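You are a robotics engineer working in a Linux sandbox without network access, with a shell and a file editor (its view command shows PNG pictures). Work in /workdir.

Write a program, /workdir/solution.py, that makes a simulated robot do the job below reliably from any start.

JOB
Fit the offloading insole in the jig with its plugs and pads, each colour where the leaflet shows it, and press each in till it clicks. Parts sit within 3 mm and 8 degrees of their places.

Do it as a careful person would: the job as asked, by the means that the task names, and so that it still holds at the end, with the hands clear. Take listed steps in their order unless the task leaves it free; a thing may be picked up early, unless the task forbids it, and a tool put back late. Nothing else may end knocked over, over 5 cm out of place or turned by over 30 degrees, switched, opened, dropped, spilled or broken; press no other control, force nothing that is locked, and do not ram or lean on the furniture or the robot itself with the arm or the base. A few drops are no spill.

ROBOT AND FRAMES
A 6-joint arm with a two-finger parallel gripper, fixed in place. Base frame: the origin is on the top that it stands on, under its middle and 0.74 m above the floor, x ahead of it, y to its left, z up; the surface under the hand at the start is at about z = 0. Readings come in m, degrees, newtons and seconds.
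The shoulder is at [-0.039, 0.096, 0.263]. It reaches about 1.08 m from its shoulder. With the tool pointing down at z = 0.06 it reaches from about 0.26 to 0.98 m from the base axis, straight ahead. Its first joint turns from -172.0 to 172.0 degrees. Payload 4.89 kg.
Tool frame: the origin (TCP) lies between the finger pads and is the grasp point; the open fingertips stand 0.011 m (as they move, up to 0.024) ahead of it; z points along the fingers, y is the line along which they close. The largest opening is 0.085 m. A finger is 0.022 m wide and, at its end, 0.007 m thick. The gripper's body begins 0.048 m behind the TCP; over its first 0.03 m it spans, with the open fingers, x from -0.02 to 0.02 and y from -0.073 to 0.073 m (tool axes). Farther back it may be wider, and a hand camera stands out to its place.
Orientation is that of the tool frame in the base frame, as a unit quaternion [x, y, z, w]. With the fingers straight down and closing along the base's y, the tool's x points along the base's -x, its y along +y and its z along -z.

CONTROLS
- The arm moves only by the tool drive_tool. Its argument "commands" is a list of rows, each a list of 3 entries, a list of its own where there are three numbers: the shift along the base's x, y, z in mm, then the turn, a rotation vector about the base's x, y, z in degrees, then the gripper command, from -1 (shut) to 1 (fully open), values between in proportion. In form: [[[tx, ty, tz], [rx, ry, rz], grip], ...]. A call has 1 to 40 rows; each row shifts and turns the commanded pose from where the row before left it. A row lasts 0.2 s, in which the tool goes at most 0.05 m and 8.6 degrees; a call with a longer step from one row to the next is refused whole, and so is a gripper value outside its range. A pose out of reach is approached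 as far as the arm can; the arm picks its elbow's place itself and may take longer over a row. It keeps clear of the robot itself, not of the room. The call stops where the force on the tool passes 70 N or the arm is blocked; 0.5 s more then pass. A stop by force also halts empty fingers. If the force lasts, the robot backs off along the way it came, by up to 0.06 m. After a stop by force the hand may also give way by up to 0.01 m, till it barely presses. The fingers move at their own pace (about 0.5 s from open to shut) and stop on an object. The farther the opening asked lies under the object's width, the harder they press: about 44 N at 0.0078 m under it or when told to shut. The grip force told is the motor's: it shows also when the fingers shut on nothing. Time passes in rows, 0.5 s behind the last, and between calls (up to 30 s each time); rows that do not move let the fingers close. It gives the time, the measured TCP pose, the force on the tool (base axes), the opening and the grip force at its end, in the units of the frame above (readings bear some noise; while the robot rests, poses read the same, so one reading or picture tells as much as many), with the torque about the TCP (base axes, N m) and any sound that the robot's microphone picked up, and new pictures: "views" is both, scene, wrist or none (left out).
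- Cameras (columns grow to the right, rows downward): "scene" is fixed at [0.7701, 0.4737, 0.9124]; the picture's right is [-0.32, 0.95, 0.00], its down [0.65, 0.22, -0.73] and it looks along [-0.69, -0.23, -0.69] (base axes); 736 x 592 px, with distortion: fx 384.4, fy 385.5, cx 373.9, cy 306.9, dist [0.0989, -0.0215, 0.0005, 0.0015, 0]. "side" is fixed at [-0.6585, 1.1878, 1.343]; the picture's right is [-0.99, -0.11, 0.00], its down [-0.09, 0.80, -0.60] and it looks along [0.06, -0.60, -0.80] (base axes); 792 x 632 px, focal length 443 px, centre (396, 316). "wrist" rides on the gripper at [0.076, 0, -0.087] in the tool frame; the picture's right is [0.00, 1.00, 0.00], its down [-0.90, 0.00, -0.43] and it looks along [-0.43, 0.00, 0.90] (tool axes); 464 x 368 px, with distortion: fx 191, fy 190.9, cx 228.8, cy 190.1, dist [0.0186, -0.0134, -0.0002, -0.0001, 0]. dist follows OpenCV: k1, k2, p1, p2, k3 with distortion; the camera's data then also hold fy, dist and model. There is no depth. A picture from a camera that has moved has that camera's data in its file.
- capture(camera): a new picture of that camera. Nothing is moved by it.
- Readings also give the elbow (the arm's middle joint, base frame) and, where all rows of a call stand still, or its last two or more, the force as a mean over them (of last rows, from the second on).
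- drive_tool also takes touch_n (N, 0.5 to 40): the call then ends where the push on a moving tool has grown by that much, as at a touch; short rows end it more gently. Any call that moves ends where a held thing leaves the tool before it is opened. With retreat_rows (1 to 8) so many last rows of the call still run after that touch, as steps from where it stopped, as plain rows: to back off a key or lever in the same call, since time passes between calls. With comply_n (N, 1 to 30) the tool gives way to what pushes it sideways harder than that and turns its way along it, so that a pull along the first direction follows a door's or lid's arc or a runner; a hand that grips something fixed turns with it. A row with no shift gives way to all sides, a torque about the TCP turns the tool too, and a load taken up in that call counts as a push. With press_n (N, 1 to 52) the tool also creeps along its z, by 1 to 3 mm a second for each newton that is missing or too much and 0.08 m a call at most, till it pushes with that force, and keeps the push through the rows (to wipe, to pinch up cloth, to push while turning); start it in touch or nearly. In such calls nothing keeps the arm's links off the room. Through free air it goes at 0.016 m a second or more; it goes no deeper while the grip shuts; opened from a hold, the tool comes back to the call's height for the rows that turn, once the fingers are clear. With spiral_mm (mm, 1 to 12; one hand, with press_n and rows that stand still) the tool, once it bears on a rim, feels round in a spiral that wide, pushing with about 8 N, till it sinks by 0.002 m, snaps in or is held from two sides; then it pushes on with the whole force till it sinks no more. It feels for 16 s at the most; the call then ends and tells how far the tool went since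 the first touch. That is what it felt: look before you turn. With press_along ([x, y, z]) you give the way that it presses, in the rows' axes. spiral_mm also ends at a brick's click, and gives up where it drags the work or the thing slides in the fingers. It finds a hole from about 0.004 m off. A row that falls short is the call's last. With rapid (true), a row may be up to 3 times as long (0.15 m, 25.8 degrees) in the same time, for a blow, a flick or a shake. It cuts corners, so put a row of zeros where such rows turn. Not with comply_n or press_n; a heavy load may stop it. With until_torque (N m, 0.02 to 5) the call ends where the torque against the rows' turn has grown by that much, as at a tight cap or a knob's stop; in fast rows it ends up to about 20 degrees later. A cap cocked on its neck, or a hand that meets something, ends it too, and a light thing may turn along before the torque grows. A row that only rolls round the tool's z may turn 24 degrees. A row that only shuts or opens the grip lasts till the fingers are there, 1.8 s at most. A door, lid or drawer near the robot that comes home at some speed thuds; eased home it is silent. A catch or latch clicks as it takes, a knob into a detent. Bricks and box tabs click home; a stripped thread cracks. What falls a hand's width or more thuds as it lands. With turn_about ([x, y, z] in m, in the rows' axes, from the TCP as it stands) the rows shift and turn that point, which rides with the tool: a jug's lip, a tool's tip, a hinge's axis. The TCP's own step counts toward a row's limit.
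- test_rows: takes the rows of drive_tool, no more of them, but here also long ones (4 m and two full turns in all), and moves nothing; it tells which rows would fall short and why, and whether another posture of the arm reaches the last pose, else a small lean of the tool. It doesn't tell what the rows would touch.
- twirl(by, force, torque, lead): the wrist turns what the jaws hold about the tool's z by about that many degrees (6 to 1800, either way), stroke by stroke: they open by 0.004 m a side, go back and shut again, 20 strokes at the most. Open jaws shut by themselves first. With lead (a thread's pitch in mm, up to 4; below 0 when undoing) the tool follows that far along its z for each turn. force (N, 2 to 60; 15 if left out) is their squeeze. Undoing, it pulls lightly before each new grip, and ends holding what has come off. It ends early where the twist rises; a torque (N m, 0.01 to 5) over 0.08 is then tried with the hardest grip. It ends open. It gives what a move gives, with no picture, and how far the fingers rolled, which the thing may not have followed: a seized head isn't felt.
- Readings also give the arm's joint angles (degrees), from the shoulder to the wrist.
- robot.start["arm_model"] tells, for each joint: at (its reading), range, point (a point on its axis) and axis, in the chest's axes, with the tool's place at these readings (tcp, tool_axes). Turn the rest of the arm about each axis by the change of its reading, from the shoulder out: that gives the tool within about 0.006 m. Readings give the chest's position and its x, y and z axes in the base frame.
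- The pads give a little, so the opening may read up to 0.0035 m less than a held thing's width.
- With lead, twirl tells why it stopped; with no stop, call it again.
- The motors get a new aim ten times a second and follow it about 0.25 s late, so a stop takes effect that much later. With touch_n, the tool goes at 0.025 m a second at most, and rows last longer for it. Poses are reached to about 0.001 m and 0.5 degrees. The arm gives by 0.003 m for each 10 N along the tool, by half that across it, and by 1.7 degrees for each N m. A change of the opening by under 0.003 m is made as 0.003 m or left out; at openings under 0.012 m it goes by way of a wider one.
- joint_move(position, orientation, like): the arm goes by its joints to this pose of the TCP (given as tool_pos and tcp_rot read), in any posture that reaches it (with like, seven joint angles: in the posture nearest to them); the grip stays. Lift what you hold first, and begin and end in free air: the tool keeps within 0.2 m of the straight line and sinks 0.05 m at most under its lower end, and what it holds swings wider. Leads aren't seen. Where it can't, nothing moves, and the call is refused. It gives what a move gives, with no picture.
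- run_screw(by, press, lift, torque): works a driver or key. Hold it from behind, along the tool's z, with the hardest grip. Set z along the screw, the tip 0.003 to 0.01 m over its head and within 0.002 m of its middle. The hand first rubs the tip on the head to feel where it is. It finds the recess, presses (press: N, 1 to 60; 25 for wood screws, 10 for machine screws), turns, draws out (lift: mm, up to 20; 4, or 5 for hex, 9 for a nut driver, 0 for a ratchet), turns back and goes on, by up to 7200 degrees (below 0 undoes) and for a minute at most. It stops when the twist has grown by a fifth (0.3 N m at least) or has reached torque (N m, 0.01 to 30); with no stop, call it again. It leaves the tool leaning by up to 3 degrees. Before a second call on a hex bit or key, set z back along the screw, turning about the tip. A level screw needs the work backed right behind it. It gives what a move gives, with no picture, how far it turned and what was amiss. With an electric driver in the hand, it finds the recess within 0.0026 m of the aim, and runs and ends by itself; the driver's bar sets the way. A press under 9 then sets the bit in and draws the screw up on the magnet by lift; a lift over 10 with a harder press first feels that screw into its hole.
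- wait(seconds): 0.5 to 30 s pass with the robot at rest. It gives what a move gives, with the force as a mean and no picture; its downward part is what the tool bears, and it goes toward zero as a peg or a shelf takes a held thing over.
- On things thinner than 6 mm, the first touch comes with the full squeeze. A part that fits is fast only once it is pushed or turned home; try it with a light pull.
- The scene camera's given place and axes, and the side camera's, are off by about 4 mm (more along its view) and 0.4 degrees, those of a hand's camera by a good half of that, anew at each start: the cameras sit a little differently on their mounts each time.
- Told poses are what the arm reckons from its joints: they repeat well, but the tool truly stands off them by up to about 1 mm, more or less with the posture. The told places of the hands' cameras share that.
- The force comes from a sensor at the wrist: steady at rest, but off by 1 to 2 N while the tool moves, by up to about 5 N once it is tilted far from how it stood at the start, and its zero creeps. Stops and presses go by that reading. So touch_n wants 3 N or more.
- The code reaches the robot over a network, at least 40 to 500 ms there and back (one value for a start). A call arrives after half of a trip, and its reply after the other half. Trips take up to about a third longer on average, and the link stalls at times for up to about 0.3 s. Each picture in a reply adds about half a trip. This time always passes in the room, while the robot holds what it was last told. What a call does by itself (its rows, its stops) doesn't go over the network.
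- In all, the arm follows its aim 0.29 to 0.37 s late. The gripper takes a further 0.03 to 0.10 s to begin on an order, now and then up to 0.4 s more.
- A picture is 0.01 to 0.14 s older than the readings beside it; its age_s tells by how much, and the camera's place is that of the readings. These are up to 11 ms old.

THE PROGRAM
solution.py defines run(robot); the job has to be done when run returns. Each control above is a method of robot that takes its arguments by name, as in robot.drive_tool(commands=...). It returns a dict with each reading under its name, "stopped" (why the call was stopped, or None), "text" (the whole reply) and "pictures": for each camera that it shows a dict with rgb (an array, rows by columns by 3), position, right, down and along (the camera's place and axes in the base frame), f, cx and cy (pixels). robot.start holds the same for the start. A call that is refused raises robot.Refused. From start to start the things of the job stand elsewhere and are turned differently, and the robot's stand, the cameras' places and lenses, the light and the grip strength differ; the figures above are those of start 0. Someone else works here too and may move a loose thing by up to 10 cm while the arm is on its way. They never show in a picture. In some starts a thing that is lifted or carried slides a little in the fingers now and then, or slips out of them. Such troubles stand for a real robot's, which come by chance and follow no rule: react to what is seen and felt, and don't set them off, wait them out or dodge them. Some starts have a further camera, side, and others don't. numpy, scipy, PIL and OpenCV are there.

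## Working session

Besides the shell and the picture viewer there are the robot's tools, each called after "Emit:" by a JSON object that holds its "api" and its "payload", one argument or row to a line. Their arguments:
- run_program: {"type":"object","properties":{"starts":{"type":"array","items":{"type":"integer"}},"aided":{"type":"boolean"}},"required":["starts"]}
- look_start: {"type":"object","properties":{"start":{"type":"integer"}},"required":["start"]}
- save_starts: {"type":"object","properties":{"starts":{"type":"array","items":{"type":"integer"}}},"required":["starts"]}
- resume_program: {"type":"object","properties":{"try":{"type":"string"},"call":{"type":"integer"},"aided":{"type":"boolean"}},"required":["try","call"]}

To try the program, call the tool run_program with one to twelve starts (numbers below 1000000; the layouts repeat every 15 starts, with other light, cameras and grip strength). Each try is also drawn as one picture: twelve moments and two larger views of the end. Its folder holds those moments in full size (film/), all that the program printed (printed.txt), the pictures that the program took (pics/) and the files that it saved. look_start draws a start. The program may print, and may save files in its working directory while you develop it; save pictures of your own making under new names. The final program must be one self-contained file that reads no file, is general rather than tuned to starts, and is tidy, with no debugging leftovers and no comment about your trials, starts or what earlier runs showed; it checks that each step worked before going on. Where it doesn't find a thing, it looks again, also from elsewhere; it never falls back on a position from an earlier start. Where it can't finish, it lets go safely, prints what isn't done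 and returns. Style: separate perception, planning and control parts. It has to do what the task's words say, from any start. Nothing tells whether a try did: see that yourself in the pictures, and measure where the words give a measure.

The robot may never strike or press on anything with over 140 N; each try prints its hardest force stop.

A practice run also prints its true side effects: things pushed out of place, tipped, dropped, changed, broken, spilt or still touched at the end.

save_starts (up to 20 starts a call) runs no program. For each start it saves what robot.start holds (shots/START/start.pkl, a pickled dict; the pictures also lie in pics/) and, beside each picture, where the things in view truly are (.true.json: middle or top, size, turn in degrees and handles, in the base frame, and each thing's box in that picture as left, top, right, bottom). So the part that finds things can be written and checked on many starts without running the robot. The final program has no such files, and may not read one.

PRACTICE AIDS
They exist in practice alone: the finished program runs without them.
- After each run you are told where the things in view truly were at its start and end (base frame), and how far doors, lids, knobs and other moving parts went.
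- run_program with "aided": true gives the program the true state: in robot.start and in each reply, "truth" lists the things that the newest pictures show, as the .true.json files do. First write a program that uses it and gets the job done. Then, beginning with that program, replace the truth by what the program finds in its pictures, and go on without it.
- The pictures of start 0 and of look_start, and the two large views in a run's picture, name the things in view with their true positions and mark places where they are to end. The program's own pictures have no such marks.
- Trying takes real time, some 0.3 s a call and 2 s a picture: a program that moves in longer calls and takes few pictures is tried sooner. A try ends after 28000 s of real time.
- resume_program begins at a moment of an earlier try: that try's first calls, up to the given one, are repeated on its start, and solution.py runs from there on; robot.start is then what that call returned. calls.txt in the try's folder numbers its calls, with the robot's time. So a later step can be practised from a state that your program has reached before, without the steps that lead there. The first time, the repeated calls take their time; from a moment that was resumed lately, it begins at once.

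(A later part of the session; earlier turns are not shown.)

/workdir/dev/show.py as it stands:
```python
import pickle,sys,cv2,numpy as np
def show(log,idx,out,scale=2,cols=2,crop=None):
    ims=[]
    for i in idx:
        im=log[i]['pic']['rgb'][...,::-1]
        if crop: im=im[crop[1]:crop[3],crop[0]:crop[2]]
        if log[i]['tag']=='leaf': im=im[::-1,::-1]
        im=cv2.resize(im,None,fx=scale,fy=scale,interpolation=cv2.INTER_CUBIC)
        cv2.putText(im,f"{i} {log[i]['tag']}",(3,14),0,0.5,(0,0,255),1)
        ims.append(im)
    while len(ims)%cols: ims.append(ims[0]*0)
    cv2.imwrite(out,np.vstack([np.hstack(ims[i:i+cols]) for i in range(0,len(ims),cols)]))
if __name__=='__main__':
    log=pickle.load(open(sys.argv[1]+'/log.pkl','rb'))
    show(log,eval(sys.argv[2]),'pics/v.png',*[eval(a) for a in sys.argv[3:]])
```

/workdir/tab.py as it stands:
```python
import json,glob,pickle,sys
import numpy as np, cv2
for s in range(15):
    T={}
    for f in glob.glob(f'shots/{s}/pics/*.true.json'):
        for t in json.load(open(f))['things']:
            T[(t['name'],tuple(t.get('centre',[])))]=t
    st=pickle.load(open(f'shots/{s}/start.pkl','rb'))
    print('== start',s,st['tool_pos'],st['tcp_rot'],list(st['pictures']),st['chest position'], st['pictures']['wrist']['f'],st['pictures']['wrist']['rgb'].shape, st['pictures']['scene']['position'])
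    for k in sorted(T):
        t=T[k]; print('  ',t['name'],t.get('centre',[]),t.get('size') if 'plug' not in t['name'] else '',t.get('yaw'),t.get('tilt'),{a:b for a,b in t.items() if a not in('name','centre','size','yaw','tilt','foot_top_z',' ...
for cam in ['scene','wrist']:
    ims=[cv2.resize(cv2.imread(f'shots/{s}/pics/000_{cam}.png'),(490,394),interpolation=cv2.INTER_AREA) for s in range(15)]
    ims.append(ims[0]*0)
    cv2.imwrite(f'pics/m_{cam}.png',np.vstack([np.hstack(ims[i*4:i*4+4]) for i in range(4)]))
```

View /workdir/pics/v1.png

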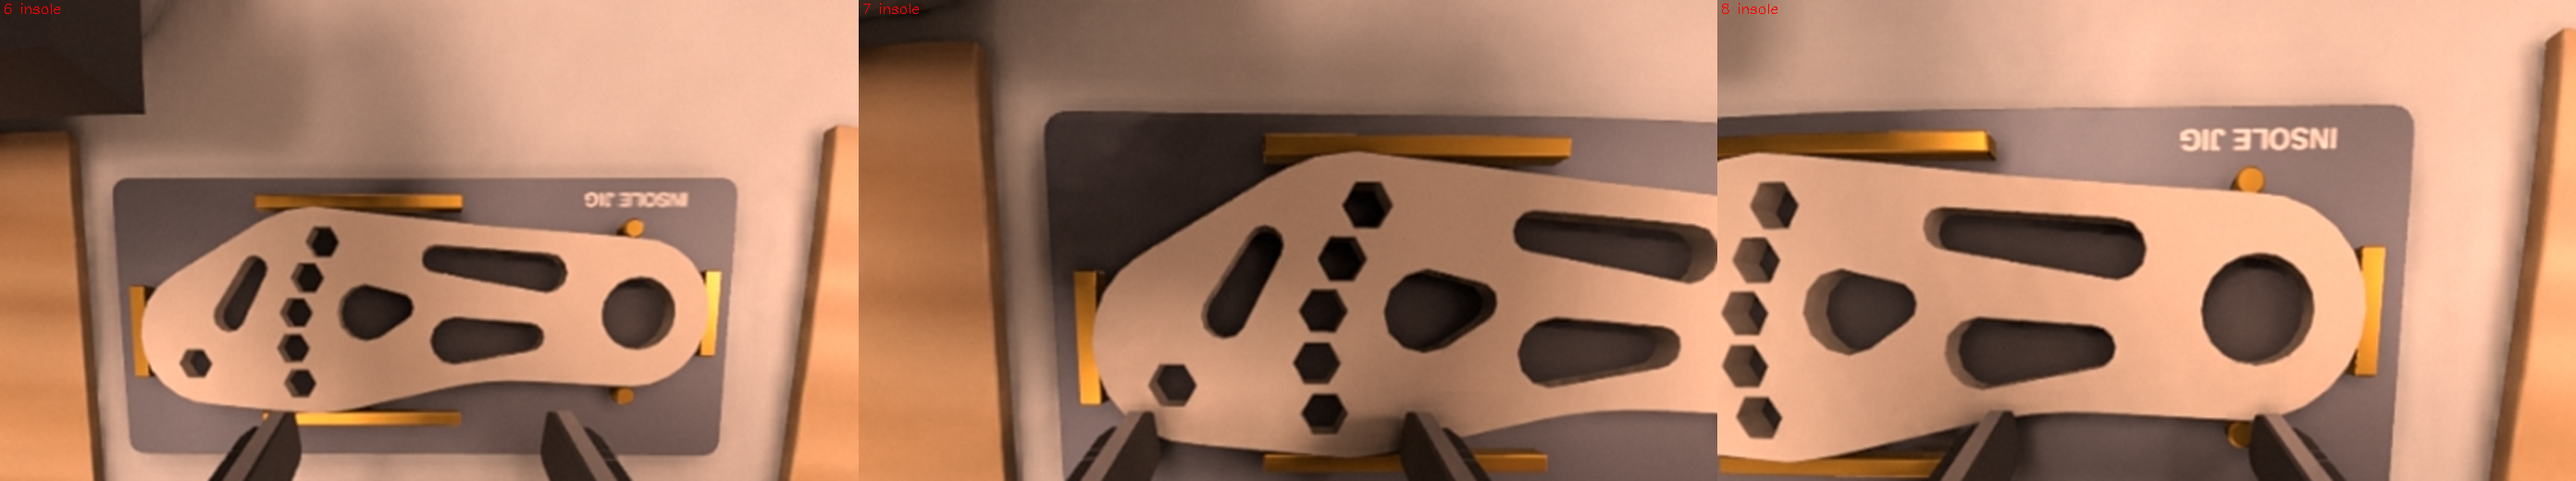

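View /workdir/pics/v.png

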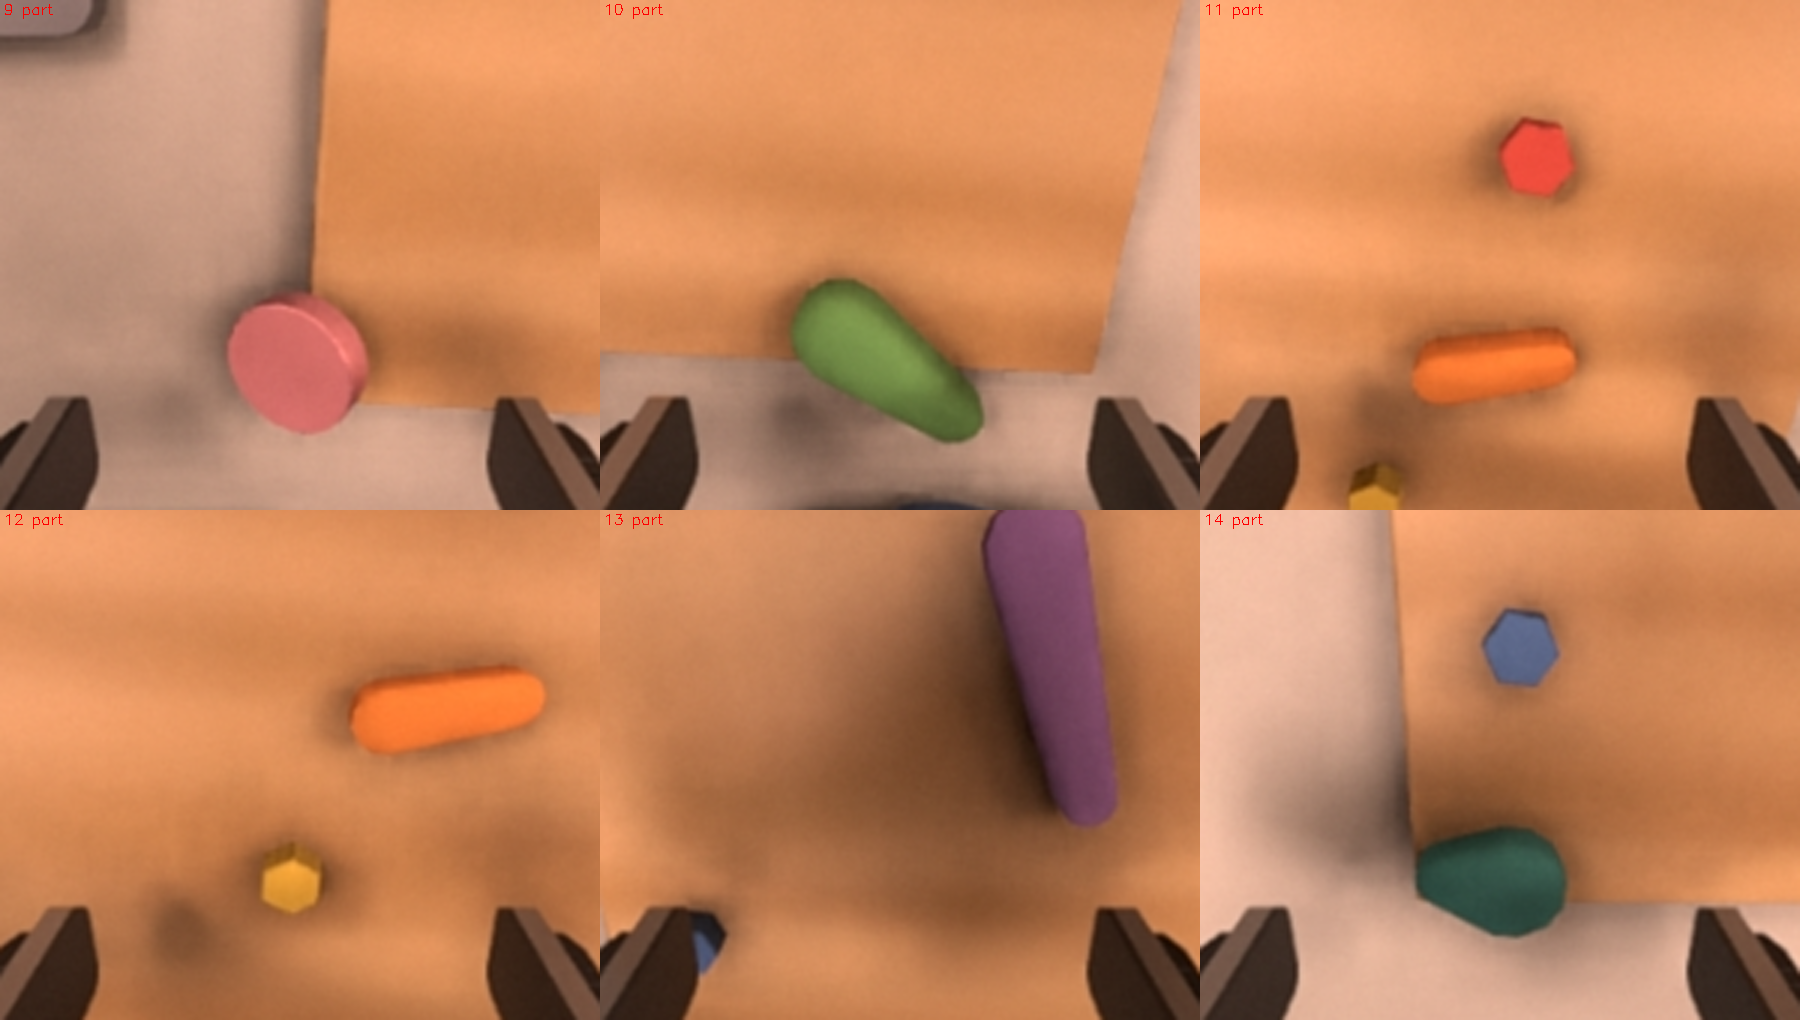

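```bash
cd /workdir
python3 - <<'E'
import pickle,numpy as np
from scipy.spatial.transform import Rotation as Rot
np.set_printoptions(precision=4,suppress=True,linewidth=200)
for s in range(15):
    st=pickle.load(open(f'shots/{s}/start.pkl','rb'))
    R=Rot.from_quat(st['tcp_rot']).as_matrix(); p=np.array(st['tool_pos']); c=st['pictures']['wrist']
    print(s,R.T@(c['position']-p)*1000,R.T@c['right'],R.T@c['along'],c['f'],c['fy'],c['cx'],c['cy'],c['dist'][:2], st['arm_model']['point'][0], st['pictures']['scene']['f'],st['pictures']['side']['position'])
log=pickle.load(open('runs/003_start0/log.pkl','rb'))
for l in log[::2]:
    c=l['pic'];R=l['R'];print(R.T@(c['position']-l['p'])*1000,R.T@c['right'],R.T@c['along'])
E
```

```text
0 [ 75.8  -0.4 -85.7] [0.0022 1.     0.0014] [-0.4302 -0.0003  0.9028] 191.0 190.9 228.8 190.1 [ 0.0186 -0.0134] [0.06, 0.0, 0.0] 384.4 [-0.6585  1.1878  1.343 ]
1 [ 75.9     -0.5286 -85.7012] [0.0008 1.     0.0005] [-0.4294 -0.0001  0.9031] 191.0 190.9 228.8 190.1 [ 0.0186 -0.0134] [0.06, 0.0, 0.0] 568.8 [-0.4844  1.1511  1.3964]
2 [ 76.07    -0.6508 -85.6473] [-0.0037  1.0001 -0.001 ] [-0.4303 -0.0007  0.9027] 191.0 190.9 228.8 190.1 [ 0.0186 -0.0134] [0.06, 0.0, 0.0] 406.3 [-1.3288  1.3116  1.1162]
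3 [ 75.9     -0.6716 -85.7988] [ 0.0004  1.     -0.0008] [-0.4301  0.0009  0.9028] 191.0 190.9 228.8 190.1 [ 0.0186 -0.0134] [0.06, 0.0, 0.0] 585.4 [ 0.9192 -1.0524  1.5865]
4 [ 75.901   -0.4482 -85.4   ] [-0.0023  1.      0.0011] [-0.429  -0.0021  0.9033] 191.0 190.9 228.8 190.1 [ 0.0186 -0.0134] [0.06, 0.0, 0.0] 380.9 [0.9505 0.706  1.5728]
5 [ 75.6307  -0.6191 -85.3502] [ 0.0004  1.     -0.0008] [-0.4281  0.0009  0.9038] 191.0 190.9 228.8 190.1 [ 0.0186 -0.0134] [0.06, 0.0, 0.0] 389.8 [-0.9098  1.2901  1.6039]
6 [ 75.7  -0.8 -85.8] [0.0014 1.     0.0014] [-0.4304 -0.0006  0.9026] 191.0 190.9 228.8 190.1 [ 0.0186 -0.0134] [0.06, 0.0, 0.0] 389.7 [0.9639 0.4446 1.6054]
7 [ 75.8  -1.1 -85.7] [ 0.      1.     -0.0009] [-0.4302  0.0009  0.9028] 191.0 190.9 228.8 190.1 [ 0.0186 -0.0134] [0.06, 0.0, 0.0] 486.1 [0.9816 0.3277 1.5838]
8 [ 75.8  -0.7 -85.6] [-0.0006  1.      0.0003] [-0.4312 -0.0005  0.9023] 191.0 190.9 228.8 190.1 [ 0.0186 -0.0134] [0.06, 0.0, 0.0] 381.0 [0.3138 1.0451 1.5699]
9 [ 75.6736  -0.2552 -85.5511] [-0.0012  1.      0.002 ] [-0.43   -0.0023  0.9028] 191.0 190.9 228.8 190.1 [ 0.0186 -0.0134] [0.06, 0.0, 0.0] 356.7 [ 1.8805 -0.334   1.0498]
10 [ 75.8     -0.7708 -85.3986] [-0.0002  1.     -0.0007] [-0.43    0.0004  0.9028] 191.0 190.9 228.8 190.1 [ 0.0186 -0.0134] [0.06, 0.0, 0.0] 381.9 [-0.2402 -0.7873  1.1532]
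11 [ 75.9  -0.7 -85.1] [ 0.0011  1.     -0.0005] [-0.4308  0.001   0.9025] 191.0 190.9 228.8 190.1 [ 0.0186 -0.0134] [0.06, 0.0, 0.0] 368.0 [ 1.394  -0.041   1.5444]
12 [ 75.7703  -0.5514 -85.5486] [ 0.      1.     -0.0002] [-0.4316  0.0002  0.902 ] 191.0 190.9 228.8 190.1 [ 0.0186 -0.0134] [0.06, 0.0, 0.0] 627.0 [-0.3692  0.7927  1.5732]
13 [ 75.5012  -0.549  -85.7   ] [0.0015 1.     0.0004] [-0.4304  0.0002  0.9026] 191.0 190.9 228.8 190.1 [ 0.0186 -0.0134] [0.06, 0.0, 0.0] 409.7 [-0.658   0.5731  1.5988]
14 [ 75.8  -0.6 -85.7] [-0.0011  1.      0.0013] [-0.4299 -0.0016  0.9028] 191.0 190.9 228.8 190.1 [ 0.0186 -0.0134] [0.06, 0.0, 0.0] 349.2 [0.4307 0.8746 1.5558]
[ 75.7144  -0.6472 -86.0193] [0.0016 1.     0.0014] [-0.4307 -0.0005  0.9026]
[ 75.6561  -0.3572 -85.2096] [0.0052 1.     0.0021] [-0.4321  0.0003  0.9019]
[ 75.8995  -0.5248 -85.8997] [0.0012 1.     0.0031] [-0.4312 -0.0023  0.9023]
[ 75.9803  -1.0885 -84.9629] [0.0014 1.     0.0018] [-0.4307 -0.0009  0.9024]
[ 75.8111  -0.7823 -85.295 ] [ 0.0015  1.     -0.0002] [-0.4314  0.0008  0.9022]
[ 76.2448  -0.625  -85.1974] [0.0018 1.     0.0003] [-0.4319  0.0006  0.9019]
[ 75.8139  -0.8229 -85.6453] [0.0018 1.     0.0014] [-0.4312 -0.0004  0.9022]
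[ 76.1152  -0.6435 -85.643 ] [0.001  1.     0.0012] [-0.4324 -0.0006  0.9016]
```

View /workdir/runs/003_start0/film.png

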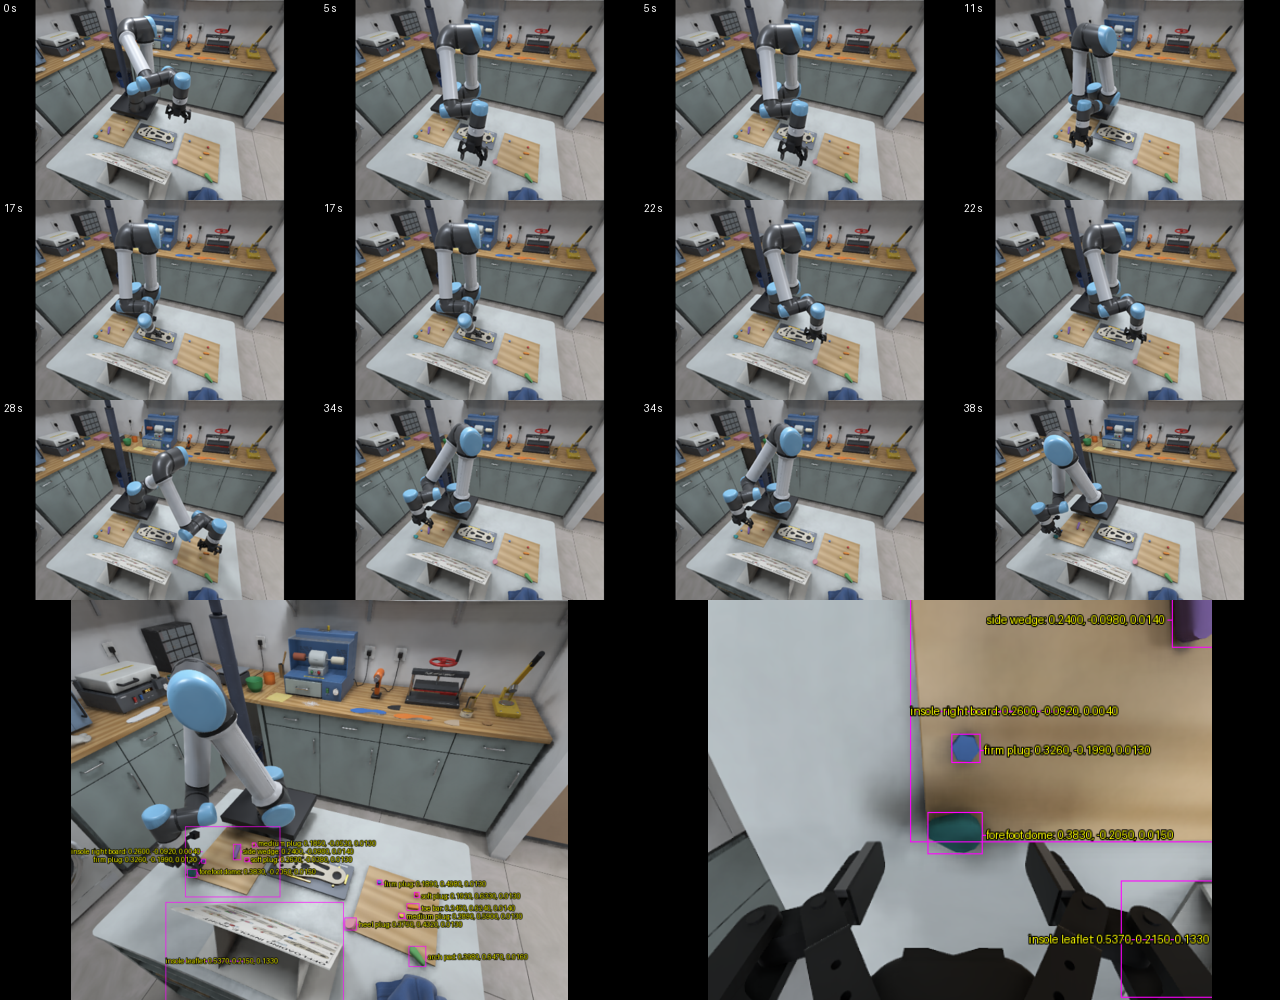

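```bash
cd /workdir; cat > dev/cam.py <<'E'
import numpy as np, cv2
def proj(c,P):
    P=np.asarray(P,float); d=P-np.asarray(c['position'])
    x=d@np.asarray(c['right']);y=d@np.asarray(c['down']);z=d@np.asarray(c['along'])
    x=x/z;y=y/z
    k=c.get('dist',[0]*5); r2=x*x+y*y; s=1+k[0]*r2+k[1]*r2*r2+k[4]*r2**3
    xd=x*s+2*k[2]*x*y+k[3]*(r2+2*x*x); yd=y*s+k[2]*(r2+2*y*y)+2*k[3]*x*y
    return np.stack([c['f']*xd+c['cx'],c.get('fy',c['f'])*yd+c['cy']],-1)
def ortho(c,z,x0,x1,y0,y1,res):
    X,Y=np.meshgrid(np.arange(x0,x1,res),np.arange(y1,y0,-res))
    uv=proj(c,np.stack([X,Y,X*0+z],-1)).astype(np.float32)
    return cv2.remap(c['rgb'],uv[...,0],uv[...,1],cv2.INTER_CUBIC)
E
python3 - <<'E'
import sys; sys.path.insert(0,'dev')
from cam import *
import pickle
ims=[]
for s,cam in[(1,'scene'),(10,'scene'),(12,'scene'),(7,'scene'),(13,'scene'),(0,'side')]:
    c=pickle.load(open(f'shots/{s}/start.pkl','rb'))['pictures'][cam]
    k=3 if s not in(1,) else 1.8
    im=cv2.resize(c['rgb'][...,::-1],None,fx=k,fy=k,interpolation=cv2.INTER_CUBIC)
    for z in(0.07,0.1):
        q=(proj(c,[[-0.14,-0.11,z],[0.15,-0.11,z],[0.15,0.11,z],[-0.14,0.11,z]])+.5)*k
        cv2.polylines(im,[q.astype(np.int32)],True,(0,255,0) if z>.08 else (0,0,255),1)
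    u,v=(proj(c,[0,0,0.12])*k).astype(int)
    im=cv2.copyMakeBorder(im,300,300,300,300,0)
    ims.append(im[v+300-220:v+300+220,u:u+600])
cv2.imwrite('pics/v.png',np.vstack([np.hstack(ims[:3]),np.hstack(ims[3:])]))
E
```

```text
(no output)
```

View /workdir/pics/v.png

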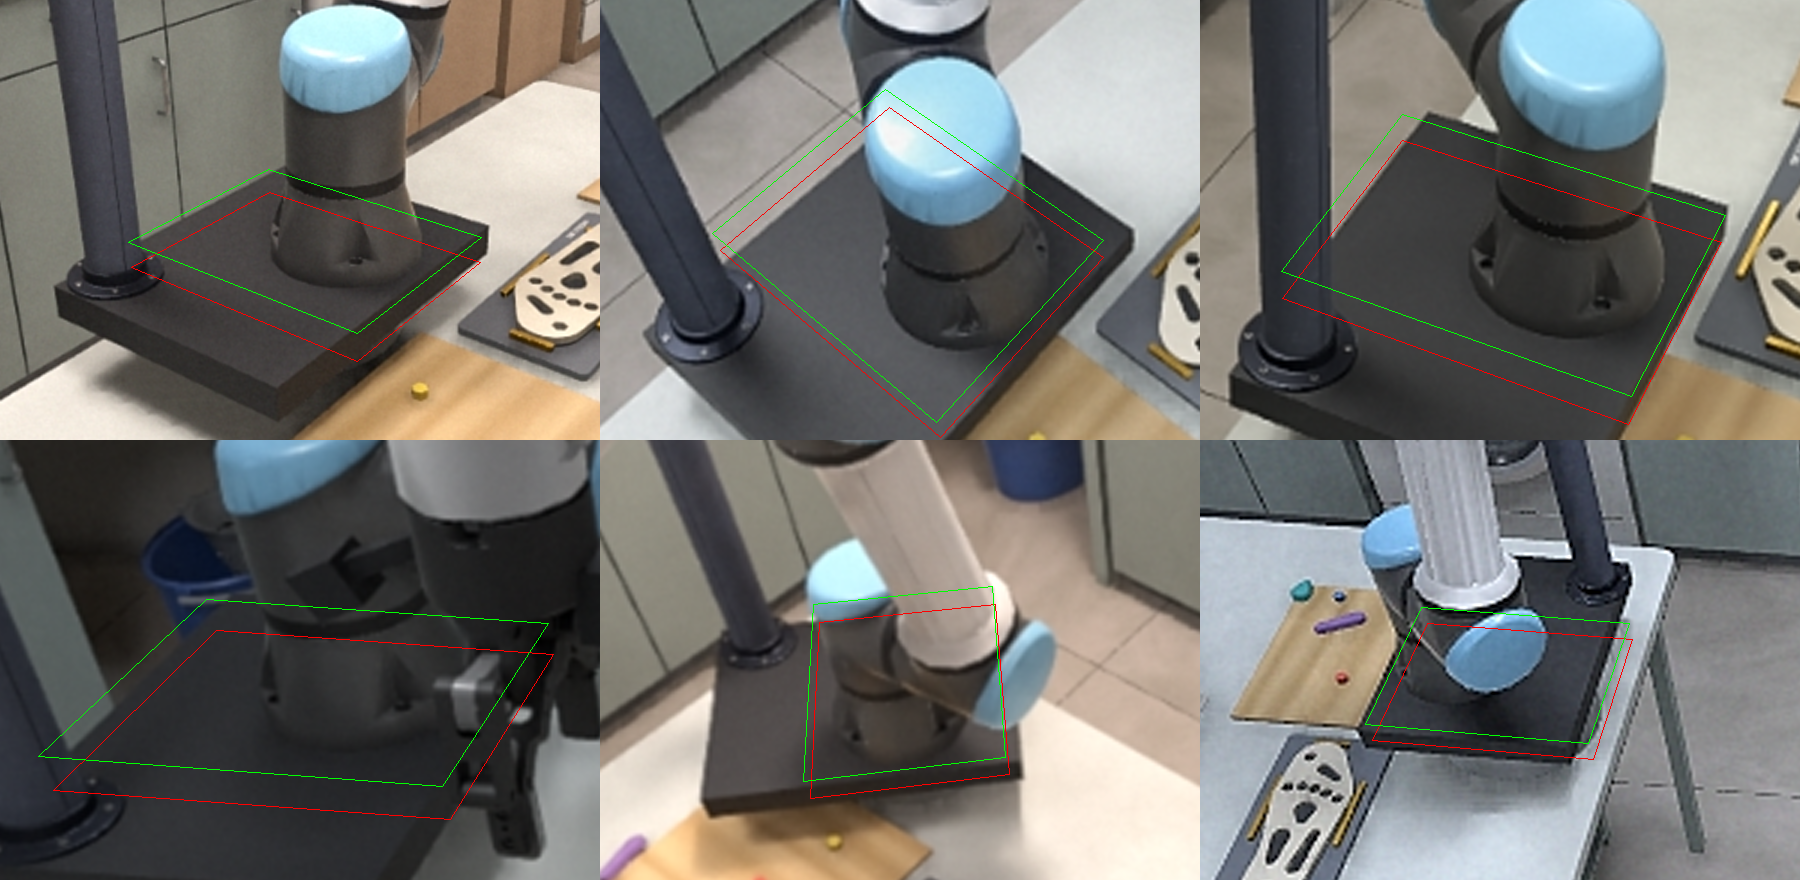

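```bash
cd /workdir; cat >> dev/cam.py <<'E'
def ray(c,uv):
    K=np.array([[c['f'],0,c['cx']],[0,c.get('fy',c['f']),c['cy']],[0,0,1]])
    n=cv2.undistortPoints(np.asarray(uv,float).reshape(-1,1,2),K,np.asarray(c.get('dist',[0]*5),float)).reshape(-1,2)
    return n[:,:1]*c['right']+n[:,1:]*c['down']+c['along']
def onplane(c,uv,z):
    d=ray(c,uv); return c['position']+d*((z-c['position'][2])/d[:,2:])
E
python3 - <<'E'
import sys; sys.path.insert(0,'dev')
from cam import *
import pickle
np.set_printoptions(precision=3,suppress=True)
for s,cam,pts in[(1,'scene',[(57,287),(277,388),(487,226),(272,173),(112,278),(277,417)]),(10,'scene',[(44,335),(533,235),(108,315)]),(12,'scene',[(32,375),(228,113),(527,207),(98,350)]),(13,'scene',[(103,357),(421,323),(119,212),(158,205),(106,377)])]:
    c=pickle.load(open(f'shots/{s}/start.pkl','rb'))['pictures'][cam]
    k=3 if s not in(1,) else 1.8
    u,v=(proj(c,[0,0,0.12])*k).astype(int)
    uv=(np.array(pts)+[u-300,v-220]+.5)/k-.5
    print(s,onplane(c,uv,0.1)[:,:2].tolist().__repr__()[:0],np.round(onplane(c,uv,0.1)[:,:2],3).tolist(), onplane(c,uv[-1:],0.07))
E
```

```text
1  [[-0.127, -0.211], [0.145, -0.212], [0.143, 0.134], [-0.129, 0.105], [-0.097, -0.169], [0.169, -0.241]] [[ 0.143 -0.212  0.07 ]]
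10  [[-0.103, -0.21], [0.169, 0.132], [-0.075, -0.165]] [[-0.094 -0.159  0.07 ]]
12  [[-0.119, -0.223], [-0.12, 0.121], [0.149, 0.12], [-0.088, -0.179]] [[-0.102 -0.154  0.07 ]]
13  [[0.155, -0.214], [0.162, 0.127], [-0.071, -0.216], [-0.076, -0.172], [0.184, -0.208]] [[ 0.158 -0.219  0.07 ]]
```

```bash
cd /workdir; python3 - <<'E'
import sys; sys.path.insert(0,'dev')
from cam import *
import pickle,json
np.set_printoptions(precision=1,suppress=True)
ims=[]
for s in range(15):
    st=pickle.load(open(f'shots/{s}/start.pkl','rb'))
    for cam in['scene','side']:
        c=st['pictures'][cam]
        T=[t for t in json.load(open(f'shots/{s}/pics/000_{cam}.true.json'))['things'] if 'plug' in t['name']]
        if T:
            e=[proj(c,t['centre'])-np.reshape(t['box'],(2,2)).mean(0) for t in T]
            print(s,cam,np.mean(e,0),end=' | ')
    print()
    c=st['pictures']['side' if s in(3,5,7,9,14) else 'scene']
    im=ortho(c,0.1,-0.25,0.25,-0.3,0.2,0.0014)[...,::-1].copy()
    im=(255*(im/255.)**0.6).astype(np.uint8)
    f=lambda x,y:(int((x+.25)/.0014),int((.2-y)/.0014))
    cv2.rectangle(im,f(-.12,-.215),f(.155,.125),(0,255,0),1); cv2.circle(im,f(.06,0),54,(0,0,255),1)
    ims.append(im)
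cv2.imwrite('pics/v.png',np.vstack([np.hstack(ims[i:i+5]) for i in(0,5,10)]))
E
```

```text
0 scene [-2.  -1.5] | Traceback (most recent call last):
  File "<stdin>", line 12, in <module>
KeyError: 'box'
```

View /workdir/pics/v.png

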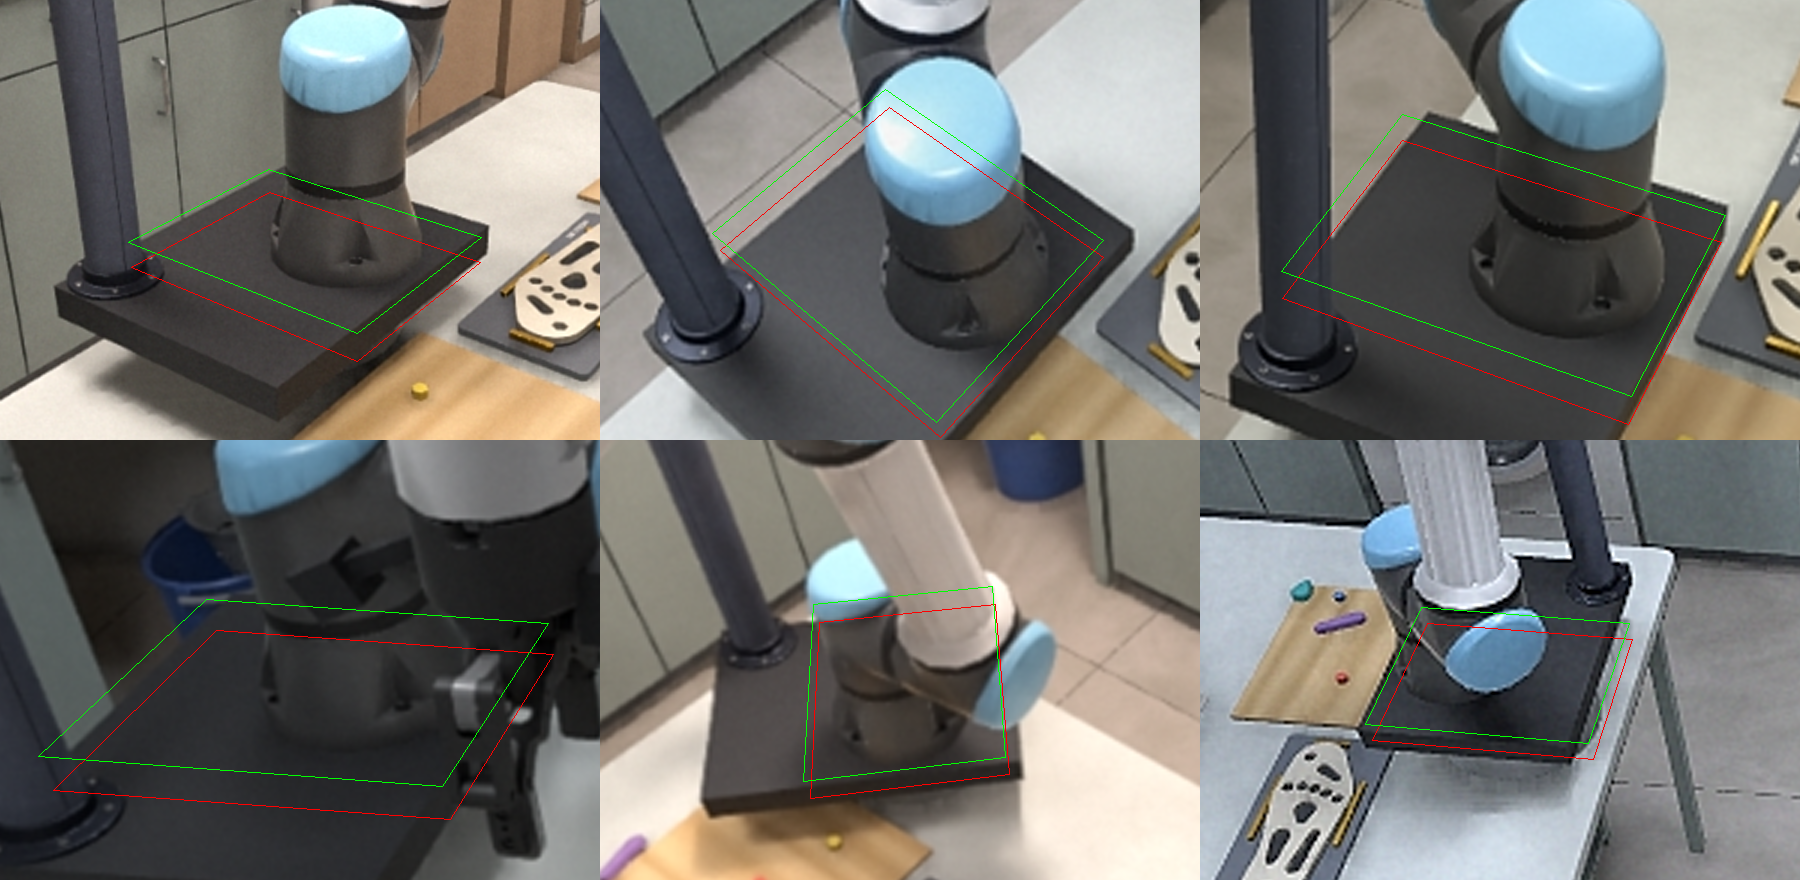

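```bash
cd /workdir; python3 - <<'E'
import sys; sys.path.insert(0,'dev')
from cam import *
import pickle,json
np.set_printoptions(precision=1,suppress=True)
ims=[]
for s in range(15):
    st=pickle.load(open(f'shots/{s}/start.pkl','rb'))
    for cam in['scene','side']:
        c=st['pictures'][cam]
        T=[t for t in json.load(open(f'shots/{s}/pics/000_{cam}.true.json'))['things'] if 'plug' in t['name'] and 'box' in t]
        if T:
            e=[proj(c,t['centre'])-np.reshape(t['box'],(2,2)).mean(0) for t in T]
            print(s,cam,np.mean(e,0),end=' | ')
    c=st['pictures']['side' if s in(3,5,7,9,14) else 'scene']
    im=ortho(c,0.1,-0.25,0.25,-0.3,0.2,0.002)[...,::-1].copy()
    im=(255*(im/255.)**0.6).astype(np.uint8)
    f=lambda x,y:(int((x+.25)/.002),int((.2-y)/.002))
    cv2.rectangle(im,f(-.12,-.215),f(.155,.125),(0,255,0),1); cv2.circle(im,f(.06,0),38,(0,0,255),1)
    ims.append(im)
cv2.imwrite('pics/v.png',np.vstack([np.hstack(ims[i:i+5]) for i in(0,5,10)]))
E
```

```text
0 scene [-2.  -1.5] | 0 side [-0.  1.] | 1 scene [1.3 1. ] | 1 side [2.2 1.8] | 2 scene [ 0.3 -4.5] | 2 side [-0.3 -0.2] | 3 scene [-2.5 -1.5] | 3 side [ 0.1 -0.8] | 4 scene [-0.8  0.8] | 4 side [-0.6  0.4] | 5 scene [ 4.  -1.8] | 5 side [ 0.2 -0.2] | 6 scene [-0.2 -1.4] | 6 side [ 0.1 -0.3] | 7 scene [ 1.8 -1.8] | 7 side [ 0.5 -0.1] | 8 scene [0.9 0.7] | 8 side [-0.7  1.3] | 9 scene [ 5.  -2.2] | 9 side [ 4.8 -1.1] | 10 scene [-6.7 -2.4] | 10 side [-0.  -1.7] | 11 scene [-5.6 -1.2] | 11 side [-1.7  0.7] | 12 scene [ 1.  -2.6] | 12 side [ 2.8 -0.9] | 13 scene [ 0.3 -2.5] | 13 side [-0.4 -1.7] | 14 scene [-1.2  1.5] | 14 side [-0.6 -1.5] | 
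```

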